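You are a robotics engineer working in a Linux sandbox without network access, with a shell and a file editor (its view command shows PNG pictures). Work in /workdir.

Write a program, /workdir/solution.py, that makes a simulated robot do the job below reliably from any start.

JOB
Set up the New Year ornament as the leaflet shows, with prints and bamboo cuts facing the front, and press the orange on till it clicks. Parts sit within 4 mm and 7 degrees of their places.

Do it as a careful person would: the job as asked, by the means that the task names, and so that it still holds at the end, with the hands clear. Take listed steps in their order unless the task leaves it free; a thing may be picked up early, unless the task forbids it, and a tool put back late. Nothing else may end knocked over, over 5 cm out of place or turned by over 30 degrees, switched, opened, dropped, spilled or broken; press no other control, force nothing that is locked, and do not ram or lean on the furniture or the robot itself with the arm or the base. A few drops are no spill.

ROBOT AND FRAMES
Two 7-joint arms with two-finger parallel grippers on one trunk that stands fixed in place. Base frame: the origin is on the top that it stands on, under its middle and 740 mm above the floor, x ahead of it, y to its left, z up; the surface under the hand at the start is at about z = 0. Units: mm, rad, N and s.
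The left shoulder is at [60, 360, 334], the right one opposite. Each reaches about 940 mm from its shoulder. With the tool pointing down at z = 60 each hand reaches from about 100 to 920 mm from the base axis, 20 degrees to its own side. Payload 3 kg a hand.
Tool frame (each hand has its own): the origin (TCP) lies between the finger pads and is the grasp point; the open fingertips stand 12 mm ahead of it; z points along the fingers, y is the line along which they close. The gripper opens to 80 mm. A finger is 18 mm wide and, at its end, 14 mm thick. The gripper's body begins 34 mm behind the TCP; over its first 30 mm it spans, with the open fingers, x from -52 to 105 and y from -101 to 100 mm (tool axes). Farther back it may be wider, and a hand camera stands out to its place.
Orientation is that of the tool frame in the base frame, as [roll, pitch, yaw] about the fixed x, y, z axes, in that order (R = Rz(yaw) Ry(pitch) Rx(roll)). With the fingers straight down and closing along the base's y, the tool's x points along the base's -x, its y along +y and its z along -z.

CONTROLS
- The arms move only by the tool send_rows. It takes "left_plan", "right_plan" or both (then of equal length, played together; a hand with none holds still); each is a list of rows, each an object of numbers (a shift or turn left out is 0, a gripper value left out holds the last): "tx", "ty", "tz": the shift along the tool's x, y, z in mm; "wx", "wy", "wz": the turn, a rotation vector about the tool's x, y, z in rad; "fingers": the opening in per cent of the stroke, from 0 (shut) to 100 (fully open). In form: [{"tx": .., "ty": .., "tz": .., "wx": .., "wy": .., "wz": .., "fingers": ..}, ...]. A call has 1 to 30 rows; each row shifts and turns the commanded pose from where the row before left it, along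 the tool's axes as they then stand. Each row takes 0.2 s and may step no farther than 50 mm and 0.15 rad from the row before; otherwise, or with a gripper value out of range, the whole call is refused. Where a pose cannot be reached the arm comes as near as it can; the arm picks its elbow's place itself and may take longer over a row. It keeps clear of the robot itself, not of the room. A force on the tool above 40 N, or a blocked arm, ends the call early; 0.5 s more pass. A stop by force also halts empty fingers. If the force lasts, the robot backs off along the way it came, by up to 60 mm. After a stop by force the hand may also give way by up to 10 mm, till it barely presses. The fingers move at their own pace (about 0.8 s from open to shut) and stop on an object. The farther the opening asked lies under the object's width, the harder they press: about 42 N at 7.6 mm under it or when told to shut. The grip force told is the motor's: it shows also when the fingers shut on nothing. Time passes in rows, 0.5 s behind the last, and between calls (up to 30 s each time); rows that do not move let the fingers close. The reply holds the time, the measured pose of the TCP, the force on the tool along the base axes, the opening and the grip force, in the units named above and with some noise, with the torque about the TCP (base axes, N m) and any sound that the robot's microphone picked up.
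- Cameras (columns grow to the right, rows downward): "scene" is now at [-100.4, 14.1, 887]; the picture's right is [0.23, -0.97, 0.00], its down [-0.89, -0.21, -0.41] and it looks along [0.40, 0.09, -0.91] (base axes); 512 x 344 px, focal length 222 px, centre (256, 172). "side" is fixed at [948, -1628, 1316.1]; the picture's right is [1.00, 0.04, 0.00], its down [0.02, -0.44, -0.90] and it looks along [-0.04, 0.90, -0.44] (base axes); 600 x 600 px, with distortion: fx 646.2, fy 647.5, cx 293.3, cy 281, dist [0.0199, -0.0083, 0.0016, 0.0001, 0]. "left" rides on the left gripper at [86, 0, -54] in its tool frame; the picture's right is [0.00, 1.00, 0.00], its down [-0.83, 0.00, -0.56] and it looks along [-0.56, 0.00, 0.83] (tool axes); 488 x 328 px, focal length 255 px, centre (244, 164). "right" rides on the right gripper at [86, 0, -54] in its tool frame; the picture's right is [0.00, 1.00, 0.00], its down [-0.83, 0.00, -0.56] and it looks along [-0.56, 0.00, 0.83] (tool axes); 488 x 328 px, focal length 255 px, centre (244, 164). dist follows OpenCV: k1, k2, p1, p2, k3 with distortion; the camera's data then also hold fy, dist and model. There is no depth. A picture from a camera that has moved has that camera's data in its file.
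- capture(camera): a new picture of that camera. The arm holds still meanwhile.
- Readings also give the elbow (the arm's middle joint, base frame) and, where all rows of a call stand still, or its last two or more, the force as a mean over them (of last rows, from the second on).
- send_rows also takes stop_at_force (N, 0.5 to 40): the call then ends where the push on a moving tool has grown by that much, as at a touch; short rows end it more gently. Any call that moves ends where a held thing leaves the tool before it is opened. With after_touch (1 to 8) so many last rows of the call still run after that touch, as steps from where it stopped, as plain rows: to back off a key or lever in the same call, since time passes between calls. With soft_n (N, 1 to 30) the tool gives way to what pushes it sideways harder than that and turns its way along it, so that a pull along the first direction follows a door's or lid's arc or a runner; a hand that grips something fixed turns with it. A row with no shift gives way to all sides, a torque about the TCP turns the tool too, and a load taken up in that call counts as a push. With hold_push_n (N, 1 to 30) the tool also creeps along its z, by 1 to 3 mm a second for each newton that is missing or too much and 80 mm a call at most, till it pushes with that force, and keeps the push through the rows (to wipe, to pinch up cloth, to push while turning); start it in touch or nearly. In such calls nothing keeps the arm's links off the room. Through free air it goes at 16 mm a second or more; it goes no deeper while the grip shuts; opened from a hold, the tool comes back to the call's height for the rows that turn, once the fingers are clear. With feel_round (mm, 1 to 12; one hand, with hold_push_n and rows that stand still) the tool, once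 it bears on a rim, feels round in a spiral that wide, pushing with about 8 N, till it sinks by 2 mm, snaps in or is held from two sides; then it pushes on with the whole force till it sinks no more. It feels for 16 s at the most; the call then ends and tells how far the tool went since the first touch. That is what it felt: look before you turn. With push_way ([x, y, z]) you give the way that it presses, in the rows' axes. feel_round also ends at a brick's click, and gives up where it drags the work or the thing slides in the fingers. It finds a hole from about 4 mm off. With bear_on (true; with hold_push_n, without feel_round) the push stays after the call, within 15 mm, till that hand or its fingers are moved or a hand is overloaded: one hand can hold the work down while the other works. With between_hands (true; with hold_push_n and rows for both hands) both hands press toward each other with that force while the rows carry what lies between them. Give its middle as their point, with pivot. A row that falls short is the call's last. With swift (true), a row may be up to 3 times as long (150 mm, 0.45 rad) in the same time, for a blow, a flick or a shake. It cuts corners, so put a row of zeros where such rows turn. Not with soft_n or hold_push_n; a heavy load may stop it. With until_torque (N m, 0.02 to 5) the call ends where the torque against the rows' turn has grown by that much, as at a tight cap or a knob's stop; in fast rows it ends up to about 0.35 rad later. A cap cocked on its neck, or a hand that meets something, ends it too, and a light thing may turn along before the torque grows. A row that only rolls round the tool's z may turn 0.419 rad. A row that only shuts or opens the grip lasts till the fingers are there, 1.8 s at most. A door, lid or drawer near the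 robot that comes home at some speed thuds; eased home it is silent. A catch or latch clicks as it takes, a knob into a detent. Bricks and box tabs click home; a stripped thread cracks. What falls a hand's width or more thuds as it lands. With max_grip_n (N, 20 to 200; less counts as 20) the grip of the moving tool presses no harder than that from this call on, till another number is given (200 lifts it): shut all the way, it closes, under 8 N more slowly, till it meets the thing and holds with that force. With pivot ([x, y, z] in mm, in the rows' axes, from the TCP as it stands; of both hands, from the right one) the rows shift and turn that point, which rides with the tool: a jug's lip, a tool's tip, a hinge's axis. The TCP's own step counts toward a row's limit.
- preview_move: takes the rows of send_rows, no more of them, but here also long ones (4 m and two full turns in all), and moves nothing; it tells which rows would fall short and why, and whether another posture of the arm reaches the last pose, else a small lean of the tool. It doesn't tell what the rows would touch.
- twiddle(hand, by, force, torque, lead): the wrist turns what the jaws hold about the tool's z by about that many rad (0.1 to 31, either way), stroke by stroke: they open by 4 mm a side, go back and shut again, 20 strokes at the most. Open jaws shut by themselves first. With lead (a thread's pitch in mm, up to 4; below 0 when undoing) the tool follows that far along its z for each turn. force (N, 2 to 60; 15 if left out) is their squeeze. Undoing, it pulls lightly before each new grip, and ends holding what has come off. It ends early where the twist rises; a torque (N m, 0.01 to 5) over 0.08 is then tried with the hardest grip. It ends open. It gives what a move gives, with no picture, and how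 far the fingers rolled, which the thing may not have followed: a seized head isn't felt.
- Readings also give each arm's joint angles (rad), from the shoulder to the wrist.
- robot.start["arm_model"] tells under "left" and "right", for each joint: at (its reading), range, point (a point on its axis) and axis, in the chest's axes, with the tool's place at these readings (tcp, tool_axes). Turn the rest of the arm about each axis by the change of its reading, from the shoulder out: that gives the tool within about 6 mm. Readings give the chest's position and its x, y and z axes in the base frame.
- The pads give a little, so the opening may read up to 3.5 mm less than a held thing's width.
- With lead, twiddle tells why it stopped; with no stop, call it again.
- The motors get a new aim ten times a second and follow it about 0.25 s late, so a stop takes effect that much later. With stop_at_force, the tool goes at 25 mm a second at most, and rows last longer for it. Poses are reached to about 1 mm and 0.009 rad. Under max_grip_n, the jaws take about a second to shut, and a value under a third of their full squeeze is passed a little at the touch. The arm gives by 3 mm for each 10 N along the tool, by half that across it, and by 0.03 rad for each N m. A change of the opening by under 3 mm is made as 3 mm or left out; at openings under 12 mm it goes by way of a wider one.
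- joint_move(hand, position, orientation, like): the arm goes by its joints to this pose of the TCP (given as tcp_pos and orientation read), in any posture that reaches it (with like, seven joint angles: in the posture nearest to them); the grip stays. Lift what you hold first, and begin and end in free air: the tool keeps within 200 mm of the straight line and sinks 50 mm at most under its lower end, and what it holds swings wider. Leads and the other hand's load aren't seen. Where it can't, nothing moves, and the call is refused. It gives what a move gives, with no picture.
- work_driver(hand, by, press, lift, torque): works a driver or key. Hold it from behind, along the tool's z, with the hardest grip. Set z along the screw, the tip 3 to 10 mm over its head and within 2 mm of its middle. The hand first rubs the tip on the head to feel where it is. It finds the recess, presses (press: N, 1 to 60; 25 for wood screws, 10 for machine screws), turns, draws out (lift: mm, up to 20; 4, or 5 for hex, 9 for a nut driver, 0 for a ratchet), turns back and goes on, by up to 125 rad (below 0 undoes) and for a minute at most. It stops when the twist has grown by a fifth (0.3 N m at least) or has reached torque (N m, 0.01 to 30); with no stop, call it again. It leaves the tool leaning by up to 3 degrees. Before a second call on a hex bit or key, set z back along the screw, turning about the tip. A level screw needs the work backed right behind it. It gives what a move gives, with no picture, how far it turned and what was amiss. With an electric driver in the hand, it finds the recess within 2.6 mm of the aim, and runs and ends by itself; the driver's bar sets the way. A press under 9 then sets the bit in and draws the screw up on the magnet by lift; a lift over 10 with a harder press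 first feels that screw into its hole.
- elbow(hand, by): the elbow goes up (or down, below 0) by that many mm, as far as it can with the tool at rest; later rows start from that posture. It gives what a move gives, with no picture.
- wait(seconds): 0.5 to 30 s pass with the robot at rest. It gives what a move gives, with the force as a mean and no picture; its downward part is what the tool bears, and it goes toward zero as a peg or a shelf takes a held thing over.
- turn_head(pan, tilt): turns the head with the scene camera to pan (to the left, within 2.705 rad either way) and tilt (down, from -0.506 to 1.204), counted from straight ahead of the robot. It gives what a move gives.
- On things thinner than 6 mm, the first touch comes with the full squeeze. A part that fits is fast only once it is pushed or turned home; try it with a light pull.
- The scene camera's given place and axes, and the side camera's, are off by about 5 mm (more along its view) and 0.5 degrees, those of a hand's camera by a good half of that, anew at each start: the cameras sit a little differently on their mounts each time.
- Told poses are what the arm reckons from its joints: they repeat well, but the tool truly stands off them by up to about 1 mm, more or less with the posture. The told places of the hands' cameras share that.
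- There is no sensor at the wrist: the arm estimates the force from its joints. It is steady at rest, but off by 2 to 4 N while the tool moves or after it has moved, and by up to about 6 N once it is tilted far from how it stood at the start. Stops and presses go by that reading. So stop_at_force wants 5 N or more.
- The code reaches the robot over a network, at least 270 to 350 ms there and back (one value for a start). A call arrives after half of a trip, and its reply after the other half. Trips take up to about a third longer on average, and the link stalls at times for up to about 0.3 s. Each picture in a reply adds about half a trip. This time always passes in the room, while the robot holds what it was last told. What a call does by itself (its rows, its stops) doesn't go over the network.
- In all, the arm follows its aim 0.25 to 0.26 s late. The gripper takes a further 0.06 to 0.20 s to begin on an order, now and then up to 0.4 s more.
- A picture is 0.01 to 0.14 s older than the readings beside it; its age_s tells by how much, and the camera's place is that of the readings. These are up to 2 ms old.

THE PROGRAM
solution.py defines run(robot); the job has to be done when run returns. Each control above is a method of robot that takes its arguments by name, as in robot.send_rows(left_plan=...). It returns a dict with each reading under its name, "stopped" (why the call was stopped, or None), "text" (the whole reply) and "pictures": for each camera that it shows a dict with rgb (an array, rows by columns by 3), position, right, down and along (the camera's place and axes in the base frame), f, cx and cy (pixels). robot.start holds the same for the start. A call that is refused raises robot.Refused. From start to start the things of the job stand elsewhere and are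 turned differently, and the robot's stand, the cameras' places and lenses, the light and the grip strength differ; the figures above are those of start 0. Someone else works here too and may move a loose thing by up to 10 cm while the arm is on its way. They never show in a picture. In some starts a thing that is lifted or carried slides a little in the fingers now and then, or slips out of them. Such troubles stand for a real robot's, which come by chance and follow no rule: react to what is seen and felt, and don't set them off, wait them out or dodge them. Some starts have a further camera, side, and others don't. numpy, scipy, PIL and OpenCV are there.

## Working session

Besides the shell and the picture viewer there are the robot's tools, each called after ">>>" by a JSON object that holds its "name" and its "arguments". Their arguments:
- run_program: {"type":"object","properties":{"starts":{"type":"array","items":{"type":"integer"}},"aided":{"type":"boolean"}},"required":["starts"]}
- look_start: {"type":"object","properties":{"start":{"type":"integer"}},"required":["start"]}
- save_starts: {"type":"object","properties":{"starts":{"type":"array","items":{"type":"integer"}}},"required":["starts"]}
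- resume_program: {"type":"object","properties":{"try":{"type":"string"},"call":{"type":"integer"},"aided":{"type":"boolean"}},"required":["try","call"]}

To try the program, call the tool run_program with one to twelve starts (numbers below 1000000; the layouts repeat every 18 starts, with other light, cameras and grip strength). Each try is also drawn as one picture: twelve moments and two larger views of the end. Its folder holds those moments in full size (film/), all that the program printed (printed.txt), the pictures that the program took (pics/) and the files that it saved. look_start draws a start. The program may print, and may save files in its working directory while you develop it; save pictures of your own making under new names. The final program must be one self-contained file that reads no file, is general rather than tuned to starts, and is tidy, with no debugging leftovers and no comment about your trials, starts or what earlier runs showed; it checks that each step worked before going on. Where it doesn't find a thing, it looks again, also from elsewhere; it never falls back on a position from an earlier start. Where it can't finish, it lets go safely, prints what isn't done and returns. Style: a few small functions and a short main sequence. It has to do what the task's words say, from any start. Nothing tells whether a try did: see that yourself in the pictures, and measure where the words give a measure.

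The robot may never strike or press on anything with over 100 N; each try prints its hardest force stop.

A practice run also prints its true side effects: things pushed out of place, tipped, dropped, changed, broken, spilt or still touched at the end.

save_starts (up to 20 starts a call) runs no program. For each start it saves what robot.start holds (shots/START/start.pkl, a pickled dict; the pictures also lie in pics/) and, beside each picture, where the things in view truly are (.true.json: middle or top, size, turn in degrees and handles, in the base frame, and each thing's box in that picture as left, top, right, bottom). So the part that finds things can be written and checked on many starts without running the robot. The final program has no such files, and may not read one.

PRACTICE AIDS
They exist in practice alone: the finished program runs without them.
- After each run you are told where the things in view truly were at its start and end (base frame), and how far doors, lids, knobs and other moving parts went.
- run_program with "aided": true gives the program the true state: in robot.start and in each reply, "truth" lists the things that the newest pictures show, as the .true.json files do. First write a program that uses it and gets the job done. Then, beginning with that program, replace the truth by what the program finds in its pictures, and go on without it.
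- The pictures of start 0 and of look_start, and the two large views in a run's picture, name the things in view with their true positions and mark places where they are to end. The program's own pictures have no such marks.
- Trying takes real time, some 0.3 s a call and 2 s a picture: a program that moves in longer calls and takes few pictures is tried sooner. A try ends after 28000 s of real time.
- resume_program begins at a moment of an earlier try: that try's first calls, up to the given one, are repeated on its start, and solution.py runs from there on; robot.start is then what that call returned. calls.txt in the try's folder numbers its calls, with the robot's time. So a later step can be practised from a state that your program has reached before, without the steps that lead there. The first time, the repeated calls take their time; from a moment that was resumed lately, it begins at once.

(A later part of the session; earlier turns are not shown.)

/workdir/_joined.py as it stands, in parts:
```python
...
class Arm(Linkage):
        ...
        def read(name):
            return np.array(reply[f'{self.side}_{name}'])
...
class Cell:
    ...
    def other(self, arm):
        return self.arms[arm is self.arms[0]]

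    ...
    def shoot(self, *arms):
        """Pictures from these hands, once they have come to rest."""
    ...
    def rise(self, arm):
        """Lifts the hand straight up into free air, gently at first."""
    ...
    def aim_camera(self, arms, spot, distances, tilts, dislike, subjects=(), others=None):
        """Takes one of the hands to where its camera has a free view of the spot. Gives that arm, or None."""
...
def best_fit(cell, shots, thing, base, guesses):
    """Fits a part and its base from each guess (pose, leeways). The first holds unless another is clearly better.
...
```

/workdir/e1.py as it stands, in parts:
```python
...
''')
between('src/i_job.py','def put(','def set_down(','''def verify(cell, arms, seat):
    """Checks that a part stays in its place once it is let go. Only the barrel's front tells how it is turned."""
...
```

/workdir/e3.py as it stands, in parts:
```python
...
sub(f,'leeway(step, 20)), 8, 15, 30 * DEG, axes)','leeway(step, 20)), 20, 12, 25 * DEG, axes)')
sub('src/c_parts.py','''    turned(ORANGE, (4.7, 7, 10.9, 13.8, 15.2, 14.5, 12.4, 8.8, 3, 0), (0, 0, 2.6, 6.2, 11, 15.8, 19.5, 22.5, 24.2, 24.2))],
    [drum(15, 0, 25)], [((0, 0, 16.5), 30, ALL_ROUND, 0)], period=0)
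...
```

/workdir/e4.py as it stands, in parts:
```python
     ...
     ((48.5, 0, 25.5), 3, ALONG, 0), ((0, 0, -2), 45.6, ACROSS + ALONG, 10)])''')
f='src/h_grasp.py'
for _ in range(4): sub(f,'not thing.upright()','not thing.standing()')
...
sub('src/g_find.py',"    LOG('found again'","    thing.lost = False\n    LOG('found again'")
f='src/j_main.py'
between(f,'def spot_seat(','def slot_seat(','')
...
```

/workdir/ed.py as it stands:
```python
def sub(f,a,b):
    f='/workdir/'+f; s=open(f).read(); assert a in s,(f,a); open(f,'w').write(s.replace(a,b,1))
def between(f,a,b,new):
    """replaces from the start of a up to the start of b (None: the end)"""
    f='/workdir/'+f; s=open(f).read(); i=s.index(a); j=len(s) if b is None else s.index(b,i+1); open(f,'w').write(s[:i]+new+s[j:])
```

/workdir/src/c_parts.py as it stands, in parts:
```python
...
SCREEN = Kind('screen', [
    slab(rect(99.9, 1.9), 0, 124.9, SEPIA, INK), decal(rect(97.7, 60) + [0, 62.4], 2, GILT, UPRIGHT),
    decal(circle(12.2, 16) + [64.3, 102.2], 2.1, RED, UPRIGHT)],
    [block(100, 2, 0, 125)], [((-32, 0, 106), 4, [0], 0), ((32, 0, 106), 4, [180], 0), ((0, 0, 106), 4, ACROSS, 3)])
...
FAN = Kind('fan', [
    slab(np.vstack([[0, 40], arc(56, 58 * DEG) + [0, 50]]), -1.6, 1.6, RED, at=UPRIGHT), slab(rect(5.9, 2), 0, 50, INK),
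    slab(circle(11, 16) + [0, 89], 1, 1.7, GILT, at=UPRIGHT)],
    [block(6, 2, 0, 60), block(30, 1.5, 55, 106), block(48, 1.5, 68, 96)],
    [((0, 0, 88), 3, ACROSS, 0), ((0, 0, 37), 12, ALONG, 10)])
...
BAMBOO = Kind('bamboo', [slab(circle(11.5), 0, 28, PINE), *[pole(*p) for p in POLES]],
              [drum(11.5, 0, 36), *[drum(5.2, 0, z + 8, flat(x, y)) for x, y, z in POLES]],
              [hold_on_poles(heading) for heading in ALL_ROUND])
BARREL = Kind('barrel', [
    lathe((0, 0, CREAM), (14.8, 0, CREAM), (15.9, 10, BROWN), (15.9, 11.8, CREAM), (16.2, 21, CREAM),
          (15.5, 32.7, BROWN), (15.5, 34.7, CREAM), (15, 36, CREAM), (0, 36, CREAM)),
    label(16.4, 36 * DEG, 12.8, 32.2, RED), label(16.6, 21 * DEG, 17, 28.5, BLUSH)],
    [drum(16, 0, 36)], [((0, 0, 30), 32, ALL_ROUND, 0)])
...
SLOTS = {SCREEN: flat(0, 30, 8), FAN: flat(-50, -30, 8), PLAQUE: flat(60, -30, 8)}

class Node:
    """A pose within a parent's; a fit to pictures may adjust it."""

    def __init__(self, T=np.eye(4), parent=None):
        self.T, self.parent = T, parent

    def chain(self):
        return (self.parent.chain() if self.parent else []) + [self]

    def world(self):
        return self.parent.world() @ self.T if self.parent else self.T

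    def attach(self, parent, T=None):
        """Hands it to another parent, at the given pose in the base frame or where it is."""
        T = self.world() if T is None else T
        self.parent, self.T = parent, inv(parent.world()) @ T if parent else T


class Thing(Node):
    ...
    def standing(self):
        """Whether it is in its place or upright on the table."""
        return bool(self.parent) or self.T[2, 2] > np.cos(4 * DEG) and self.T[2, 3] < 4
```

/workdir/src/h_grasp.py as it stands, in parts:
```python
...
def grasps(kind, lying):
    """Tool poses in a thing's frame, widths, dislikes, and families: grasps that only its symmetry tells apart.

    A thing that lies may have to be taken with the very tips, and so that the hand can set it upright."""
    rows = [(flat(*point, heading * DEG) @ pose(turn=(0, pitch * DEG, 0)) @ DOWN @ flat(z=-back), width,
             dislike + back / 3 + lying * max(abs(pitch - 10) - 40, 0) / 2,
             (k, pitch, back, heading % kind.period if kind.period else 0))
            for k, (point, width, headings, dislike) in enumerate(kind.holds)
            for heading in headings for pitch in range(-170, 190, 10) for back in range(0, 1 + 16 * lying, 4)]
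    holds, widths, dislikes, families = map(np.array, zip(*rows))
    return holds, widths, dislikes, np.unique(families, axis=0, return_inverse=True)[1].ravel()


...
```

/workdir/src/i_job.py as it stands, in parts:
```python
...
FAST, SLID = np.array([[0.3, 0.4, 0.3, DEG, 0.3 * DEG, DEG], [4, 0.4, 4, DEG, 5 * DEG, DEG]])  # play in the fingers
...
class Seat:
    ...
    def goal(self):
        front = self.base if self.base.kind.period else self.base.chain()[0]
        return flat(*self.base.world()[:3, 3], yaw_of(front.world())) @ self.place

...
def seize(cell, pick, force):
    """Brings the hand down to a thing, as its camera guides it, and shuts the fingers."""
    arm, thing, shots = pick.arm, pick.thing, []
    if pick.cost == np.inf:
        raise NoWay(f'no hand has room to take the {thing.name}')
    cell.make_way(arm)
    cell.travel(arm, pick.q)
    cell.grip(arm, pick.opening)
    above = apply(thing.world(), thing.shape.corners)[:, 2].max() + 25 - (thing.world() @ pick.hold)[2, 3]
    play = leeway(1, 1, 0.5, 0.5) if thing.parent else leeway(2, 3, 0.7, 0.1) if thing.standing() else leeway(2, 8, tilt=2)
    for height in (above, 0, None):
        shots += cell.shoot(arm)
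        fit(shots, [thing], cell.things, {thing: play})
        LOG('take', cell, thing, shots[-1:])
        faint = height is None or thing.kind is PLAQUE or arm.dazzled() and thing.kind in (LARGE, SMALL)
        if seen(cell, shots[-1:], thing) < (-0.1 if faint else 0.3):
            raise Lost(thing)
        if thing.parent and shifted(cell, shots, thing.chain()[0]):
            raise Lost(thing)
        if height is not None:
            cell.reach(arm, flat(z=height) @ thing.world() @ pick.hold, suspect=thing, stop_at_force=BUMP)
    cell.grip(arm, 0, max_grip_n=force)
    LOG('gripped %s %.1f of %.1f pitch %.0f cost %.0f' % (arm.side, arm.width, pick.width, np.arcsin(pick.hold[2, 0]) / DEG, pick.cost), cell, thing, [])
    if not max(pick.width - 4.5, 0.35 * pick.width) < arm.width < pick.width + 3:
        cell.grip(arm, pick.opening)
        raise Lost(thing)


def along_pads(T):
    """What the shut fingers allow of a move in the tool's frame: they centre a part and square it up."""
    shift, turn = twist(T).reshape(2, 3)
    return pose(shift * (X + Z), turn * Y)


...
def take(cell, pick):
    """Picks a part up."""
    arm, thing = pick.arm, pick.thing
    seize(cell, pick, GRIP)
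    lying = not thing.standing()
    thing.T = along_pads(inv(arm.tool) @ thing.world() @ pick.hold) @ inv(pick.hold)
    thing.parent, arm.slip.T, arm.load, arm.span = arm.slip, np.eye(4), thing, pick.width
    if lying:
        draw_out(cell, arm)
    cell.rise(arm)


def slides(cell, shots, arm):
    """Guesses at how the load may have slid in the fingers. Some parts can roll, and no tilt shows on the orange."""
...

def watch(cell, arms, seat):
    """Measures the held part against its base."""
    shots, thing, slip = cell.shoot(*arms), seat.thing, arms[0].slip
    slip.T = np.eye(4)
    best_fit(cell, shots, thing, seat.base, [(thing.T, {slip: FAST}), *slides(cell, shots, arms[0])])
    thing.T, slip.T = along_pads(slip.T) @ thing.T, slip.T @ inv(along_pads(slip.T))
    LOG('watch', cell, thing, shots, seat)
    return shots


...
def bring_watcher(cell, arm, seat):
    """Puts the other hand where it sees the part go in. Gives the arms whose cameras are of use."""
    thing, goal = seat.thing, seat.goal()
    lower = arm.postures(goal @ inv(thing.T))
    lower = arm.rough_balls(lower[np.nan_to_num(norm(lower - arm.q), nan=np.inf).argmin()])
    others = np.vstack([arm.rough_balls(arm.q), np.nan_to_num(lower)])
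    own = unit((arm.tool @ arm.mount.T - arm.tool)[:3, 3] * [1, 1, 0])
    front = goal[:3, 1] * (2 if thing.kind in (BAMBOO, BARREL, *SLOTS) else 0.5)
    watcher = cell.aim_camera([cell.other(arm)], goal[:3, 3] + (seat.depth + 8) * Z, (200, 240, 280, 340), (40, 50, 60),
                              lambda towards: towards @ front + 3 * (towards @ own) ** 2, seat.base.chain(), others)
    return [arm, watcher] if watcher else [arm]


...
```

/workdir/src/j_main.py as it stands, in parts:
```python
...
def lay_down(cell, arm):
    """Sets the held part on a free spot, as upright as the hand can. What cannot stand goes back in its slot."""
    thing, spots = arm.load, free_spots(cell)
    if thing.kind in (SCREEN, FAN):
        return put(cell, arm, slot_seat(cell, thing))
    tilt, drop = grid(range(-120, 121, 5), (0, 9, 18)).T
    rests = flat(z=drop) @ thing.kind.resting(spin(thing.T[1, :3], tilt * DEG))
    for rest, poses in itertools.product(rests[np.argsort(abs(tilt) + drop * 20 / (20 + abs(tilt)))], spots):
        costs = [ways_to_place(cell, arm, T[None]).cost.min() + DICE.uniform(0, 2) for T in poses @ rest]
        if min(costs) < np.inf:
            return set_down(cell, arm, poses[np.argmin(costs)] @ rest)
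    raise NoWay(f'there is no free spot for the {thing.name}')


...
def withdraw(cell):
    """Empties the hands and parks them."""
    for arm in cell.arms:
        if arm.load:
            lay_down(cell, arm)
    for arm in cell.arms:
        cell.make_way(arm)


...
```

```bash
cd /workdir && export OMP_NUM_THREADS=1 OPENBLAS_NUM_THREADS=1 && python - <<'E'
from ed import *
between('src/i_job.py','def watch(','    thing.T, slip.T = along_pads(slip.T)','''def watch(cell, arms, seat):
    """Measures the held part against its base. The hand's own camera cannot tell how a sheet has slid."""
    shots, thing, slip = cell.shoot(*arms), seat.thing, arms[0].slip
    slip.T = np.eye(4)
    guesses = slides(cell, shots, arms[0]) if arms[1:] or thing.kind not in SHEETS else []
    best_fit(cell, shots, thing, seat.base, [(thing.T, {slip: FAST}), *guesses])
''')
sub('src/c_parts.py',"\n\n\nclass Node:","\nSHEETS = SCREEN, FAN  # they cannot stand by themselves\n\n\nclass Node:")
s=open('src/j_main.py').read().replace('(SCREEN, FAN)','SHEETS'); open('src/j_main.py','w').write(s)
between('src/i_job.py','    front = goal[:3, 1] *','    return [arm, watcher]','''
    def dislike(towards):
        behind = towards @ goal[:3, 1]
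        edge_on = np.exp(-(behind / 0.35) ** 2) * (thing.kind in SHEETS)
        return behind * (2 if thing.kind in (BAMBOO, BARREL, *SLOTS) else 0.5) + 3 * (towards @ own) ** 2 + 8 * edge_on
    watcher = cell.aim_camera([cell.other(arm)], goal[:3, 3] + (seat.depth + 8) * Z, (200, 240, 280, 340), (40, 50, 60),
                              dislike, seat.base.chain(), others)
''')
sub('src/h_grasp.py',"dislike + back / 3 +","dislike + back ** 2 / 16 +")
sub('src/i_job.py',"    if not max(pick.width - 4.5, 0.35 * pick.width) < arm.width","    if not max((pick.width - 4.5) * thing.standing(), 0.35 * pick.width) < arm.width")
sub('src/i_job.py',"arm.slip, np.eye(4), thing, pick.width","arm.slip, np.eye(4), thing, min(pick.width, arm.width + 4.5)")
sub('src/j_main.py','''    """Empties the hands and parks them."""
''','''    """Empties the hands and parks them."""
    for arm in cell.arms:
        cell.rise(arm)
''')
E
cat t68.py; cat t34.py | head -70
```

```text
from t34 import *
R=np.random.default_rng(int(sys.argv[1]))
CASES=[(LARGE,151,0),(SMALL,147,0),(FRUIT,180,0),(FRUIT,42,0),(TUB,180,0),(TUB,90,0),(BARREL,180,None),(BARREL,86,None),(BAMBOO,91,None),(FOOT,90,0),(TRAY,177,0),(TRAY,90,0),(TRAY,90,90),(TRAY,90,180),(TRAY,7,None),(PLAQUE,90,0),(PLAQUE,90,180),(PLAQUE,90,90),(PLAQUE,180,0),(FAN,90,0),(FAN,90,180)]
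def rest_after(k,t):
    if k in(LARGE,SMALL): return 0 if t<78 else 149
    if k is FRUIT: return 0 if t<88 else 180
    if k is TRAY: return 0 if t<83 else 90 if t<100 else 177
    edge={BAMBOO:14,PLAQUE:5}.get(k,42); return 0 if t<edge else 90 if t<180-edge else 180
def topple(cell,thing,*a):
    T=thing.world(); t=np.arccos(np.clip(T[2,2],-1,1))/DEG; low=apply(T,thing.shape.corners)[:,2].min(); new=rest_after(thing.kind,t); trail.append('%.0f^%.0f'%(t,low))
    ax=unit(np.cross(Z,T[:3,2])+1e-9*X); thing.T=flat(*thing.centre()[:2])@thing.kind.resting(spin(ax,(new-t)*DEG)@T[:3,:3]); thing.lost=False
S.find_again=topple
if "-v" in sys.argv: S.LOG=lambda w,cell,t,*a: print("   ",w,t and t.centre(),"%.0fs"%(time.time()-t0),flush=True) if w[:4] in("grip","set ","TROU") else 0
for k,t,roll in CASES:
    if len(sys.argv)>3 and k.name not in sys.argv[3]: continue
    out=[]
    for rep in range(int(sys.argv[2])):
        n=R.integers(18); robot=Mock(pickle.load(open(f'shots/{n}/start.pkl','rb'))); cell=robot.cell=Cell(robot); t0=time.time()
        cell.things=true_things(LAY[n]); cell.floor=FREE_AIR; cell.board,cell.holder,cell.leaflet=[[x for x in cell.things if x.kind is kk][0] for kk in(BOARD,HOLDER,LEAFLET)]
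        for x in cell.things:
            if x.kind in SLOTS: x.attach(cell.holder)
        for a in cell.arms: cell.hop(a,PARKED)
        seats=leaflet_steps(cell.things); i=[s.thing.kind for s in seats].index(k); seat=seats[i]; thing=seat.thing
        for s in seats[:i]: s.thing.attach(s.base,s.goal())
        while True:
            u=R.uniform(); c=thing.centre()*u+(1-u)*seat.goal()[:3,3]+R.normal(0,50,3)
            T=flat(*c[:2],0,R.uniform(0,7))@k.resting(spin(X,t*DEG)@spin(Z,R.uniform(0,7) if roll is None else roll*DEG))
            if clearance(carried(T,balls(1,k.shape.dots[:200]))[None],cell.blocks([thing])+cell.body,-np.inf)[0]>0 and c[0]>30: break
        thing.attach(None,T); trail=[]
        try: persist(cell,set_up,seat,tries=3); ok='ok'
        except Trouble as e: ok='FAIL(%s L%d gap %.0f)'%(e,n,clearance(carried(thing.world(),balls(0,k.shape.dots[:200]))[None],cell.blocks([thing]),-np.inf)[0])
        out.append('%s %s %.0fs'%(','.join(trail),ok,time.time()-t0))
    print(k.name,t,roll,' | '.join(out),flush=True)
"""a mock robot that follows orders exactly, with vision replaced by the truth: tests the logic and the planner"""
from lib import *
import traceback
LAY=pickle.load(open('layouts.pkl','rb'))
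class Mock:
    class Refused(Exception): pass
    def __init__(s,start):
        s.start=start; s.r={k:v for k,v in start.items()}; s.r['stopped']=None; s.n=0
    def tool(s,side): return frame(Rotation.from_euler('xyz',s.r[side+'_orientation']).as_matrix(),s.r[side+'_tcp_pos'])
    def set(s,side,T,q):
        s.r[side+'_orientation']=Rotation.from_matrix(T[:3,:3]).as_euler('xyz'); s.r[side+'_tcp_pos']=T[:3,3]; s.r[side+'_joint angles']=q
    def wait(s,**k): return s.r
    def joint_move(s,hand,position,orientation,like):
        s.n+=1; s.set(hand,frame(Rotation.from_euler('xyz',orientation).as_matrix(),position),np.array(like)); return s.r
    def send_rows(s,**k):
        side='left' if 'left_plan' in k else 'right'; T=s.tool(side); arm=s.cell.arms[side=='right']; q=np.array(s.r[side+'_joint angles']); s.n+=1
        for row in k[side+'_plan']:
            if 'tx' in row:
                T=T@pose([row[a] for a in('tx','ty','tz')],[row[a] for a in('wx','wy','wz')]); Q=arm.postures(T); d=np.nan_to_num(norm(Q-q),nan=9)
                if d.min()<1: q=Q[d.argmin()]
                elif not s.n==getattr(s,'told',0) and '-j' in sys.argv: s.told=s.n; print('   jump',side,T[:3,3])
            if 'fingers' in row: s.r[side+'_gripper_width']=row['fingers']*.8 or s.width
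        s.r['heard']='snap' if 'hold_push_n' in k else ''
        s.set(side,T,q); return s.r
def LOG(what,cell,t,shots,seat=None):
    if any(w in what for w in('TROUBLE','aside','shift')) or VERBOSE and 'gripped' in what: print('  ',t and t.name,what,flush=True)
S.LOG=LOG; VERBOSE='-v' in sys.argv
class NoShot:
    def __init__(s,arm): s.arm=arm; s.T=arm.tool@arm.mount.T
    def camera(s): return s.T
S.Cell.shoot=lambda self,*arms:[NoShot(a) for a in arms]
S.find_again=lambda cell,thing,*a:setattr(thing,'lost',False); S.shifted=lambda *a:False; S.fit=lambda *a,**k:None; S.seen=S.measure=S.settle=lambda *a:1; S.support=lambda *a:(1,1); S.watch=lambda *a:[]
_seize=S.seize
def seize(cell,pick,force): cell.robot.width=pick.width; _seize(cell,pick,force)
S.seize=seize
_route=S.Cell.route
def route(self,arm,goal):
    t0=time.time()
    try: way=_route(self,arm,goal)
    except NoWay: way=None
    if '-r' in sys.argv and (way is None or len(way)>2):
        r,self.robot=self.robot,None; pickle.dump((self,arm.side,goal,way is None),open('routes/%d_%d.pkl'%(n,r.n),'wb')); self.robot=r
    if way is None: raise NoWay('no clear way')
    return way
S.Cell.route=route
S.Kind.__reduce__=lambda k:(kind_named,(k.name,))
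for n in [] if __name__!="__main__" else [int(a) for a in sys.argv[1:] if a[0]!='-']:
    robot=Mock(pickle.load(open(f'shots/{n}/start.pkl','rb'))); t0=time.time()
    def survey(cell):
        robot.cell=cell; cell.things=true_things(LAY[n%18]); cell.floor=FREE_AIR
        cell.board,cell.holder,cell.leaflet=[[t for t in cell.things if t.kind is k][0] for k in(BOARD,HOLDER,LEAFLET)]
        for t in cell.things:
            if t.kind in SLOTS: t.attach(cell.holder)
        for a in cell.arms: cell.hop(a,PARKED)
    S.survey=survey; print('layout',n,flush=True)
    try: S.run(robot)
    except Exception: traceback.print_exc()
    print('   %d moves, %.0f s'%(robot.n,time.time()-t0),flush=True)
```

```bash
cd /workdir && ls && wc -l src/* && cat build.py && cat t34.py | head -80
```

```text
__pycache__
_joined.py
build.py
c0.log
c1.log
calib.py
cand_scre.pkl
cand_tray.pkl
cands0.pkl
cands1.pkl
crop.py
dev_drop0.py
dev_log.py
dev_probe.py
dev_slip.py
dev_survey.py
devlib.py
dims.py
e1.py
e2.py
e3.py
e4.py
ed.py
kin.py
lay.py
layouts.pkl
leaf.npy
leafviews.pkl
lg.py
lib.py
m1.py
m2.py
measure.py
mont.py
mounts.pkl
o1.txt
o2.txt
o3.txt
o32.txt
o60_far_foot.pkl
o60_far_smal.pkl
o60_near_foot.pkl
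o60_near_smal.pkl
o63.pkl
old
ortho.py
pics
pv.py
r1.py
r2.py
r3.py
r4.py
refine.py
routes
runs
shots
show.py
show2.py
solution.py
src
start0
stats.py
t1.py
t10.py
t100.py
t101.py
t102.py
t103.py
t104.py
t105.py
t106.py
t107.py
t108.py
t11.py
t12.py
t13.py
t14.py
t15.py
t16.py
t17.py
t18.py
t19.py
t2.py
t20.py
t21.py
t3.py
t30.py
t31.py
t32.py
t33.py
t34.py
t35.py
t36.py
t37.py
t38.py
t39.py
t4.py
t40.py
t41.py
t42.py
t43.py
t44.py
t45.py
t46.py
t47.py
t48.py
t49.py
t5.py
t50.py
t51.py
t52.py
t53.py
t54.py
t55.py
t56.py
t57.py
t58.py
t59.py
t6.py
t60.py
t61.py
t62.py
t63.py
t64.py
t65.py
t66.py
t67.py
t68.py
t69.py
t7.py
t70.py
t71.py
t72.py
t73.py
t74.py
t75.py
t76.py
t77.py
t78.py
t79.py
t8.py
t80.py
t81.py
t82.py
t83.py
t84.py
t9.py
t90.py
t91.py
t92.py
t93.py
t94.py
t95.py
t96.py
t97.py
t98.py
t99.py
   102 src/a_base.py
   124 src/b_shape.py
   182 src/c_parts.py
   238 src/d_vision.py
   102 src/e_arm.py
   289 src/f_motion.py
   323 src/g_find.py
   151 src/h_grasp.py
   229 src/i_job.py
   217 src/j_main.py
  1957 total
"""python build.py [dev.py ...]: joins src/*.py (and any dev files) into solution.py"""
import glob,sys
parts=[open(f).read().strip('\n') for f in sorted(glob.glob('/workdir/src/*.py'))+sys.argv[1:]]
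text='\n\n\n'.join(parts)+'\n'
if len(sys.argv)==1: text=''.join(l for l in text.splitlines(True) if not l.lstrip().startswith('LOG('))
open('/workdir/solution.py','w').write(text)
"""a mock robot that follows orders exactly, with vision replaced by the truth: tests the logic and the planner"""
from lib import *
import traceback
LAY=pickle.load(open('layouts.pkl','rb'))
class Mock:
    class Refused(Exception): pass
    def __init__(s,start):
        s.start=start; s.r={k:v for k,v in start.items()}; s.r['stopped']=None; s.n=0
    def tool(s,side): return frame(Rotation.from_euler('xyz',s.r[side+'_orientation']).as_matrix(),s.r[side+'_tcp_pos'])
    def set(s,side,T,q):
        s.r[side+'_orientation']=Rotation.from_matrix(T[:3,:3]).as_euler('xyz'); s.r[side+'_tcp_pos']=T[:3,3]; s.r[side+'_joint angles']=q
    def wait(s,**k): return s.r
    def joint_move(s,hand,position,orientation,like):
        s.n+=1; s.set(hand,frame(Rotation.from_euler('xyz',orientation).as_matrix(),position),np.array(like)); return s.r
    def send_rows(s,**k):
        side='left' if 'left_plan' in k else 'right'; T=s.tool(side); arm=s.cell.arms[side=='right']; q=np.array(s.r[side+'_joint angles']); s.n+=1
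        for row in k[side+'_plan']:
            if 'tx' in row:
                T=T@pose([row[a] for a in('tx','ty','tz')],[row[a] for a in('wx','wy','wz')]); Q=arm.postures(T); d=np.nan_to_num(norm(Q-q),nan=9)
                if d.min()<1: q=Q[d.argmin()]
                elif not s.n==getattr(s,'told',0) and '-j' in sys.argv: s.told=s.n; print('   jump',side,T[:3,3])
            if 'fingers' in row: s.r[side+'_gripper_width']=row['fingers']*.8 or s.width
        s.r['heard']='snap' if 'hold_push_n' in k else ''
        s.set(side,T,q); return s.r
def LOG(what,cell,t,shots,seat=None):
    if any(w in what for w in('TROUBLE','aside','shift')) or VERBOSE and 'gripped' in what: print('  ',t and t.name,what,flush=True)
S.LOG=LOG; VERBOSE='-v' in sys.argv
class NoShot:
    def __init__(s,arm): s.arm=arm; s.T=arm.tool@arm.mount.T
    def camera(s): return s.T
S.Cell.shoot=lambda self,*arms:[NoShot(a) for a in arms]
S.find_again=lambda cell,thing,*a:setattr(thing,'lost',False); S.shifted=lambda *a:False; S.fit=lambda *a,**k:None; S.seen=S.measure=S.settle=lambda *a:1; S.support=lambda *a:(1,1); S.watch=lambda *a:[]
_seize=S.seize
def seize(cell,pick,force): cell.robot.width=pick.width; _seize(cell,pick,force)
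S.seize=seize
_route=S.Cell.route
def route(self,arm,goal):
    t0=time.time()
    try: way=_route(self,arm,goal)
    except NoWay: way=None
    if '-r' in sys.argv and (way is None or len(way)>2):
        r,self.robot=self.robot,None; pickle.dump((self,arm.side,goal,way is None),open('routes/%d_%d.pkl'%(n,r.n),'wb')); self.robot=r
    if way is None: raise NoWay('no clear way')
    return way
S.Cell.route=route
S.Kind.__reduce__=lambda k:(kind_named,(k.name,))
for n in [] if __name__!="__main__" else [int(a) for a in sys.argv[1:] if a[0]!='-']:
    robot=Mock(pickle.load(open(f'shots/{n}/start.pkl','rb'))); t0=time.time()
    def survey(cell):
        robot.cell=cell; cell.things=true_things(LAY[n%18]); cell.floor=FREE_AIR
        cell.board,cell.holder,cell.leaflet=[[t for t in cell.things if t.kind is k][0] for k in(BOARD,HOLDER,LEAFLET)]
        for t in cell.things:
            if t.kind in SLOTS: t.attach(cell.holder)
        for a in cell.arms: cell.hop(a,PARKED)
    S.survey=survey; print('layout',n,flush=True)
    try: S.run(robot)
    except Exception: traceback.print_exc()
    print('   %d moves, %.0f s'%(robot.n,time.time()-t0),flush=True)
```

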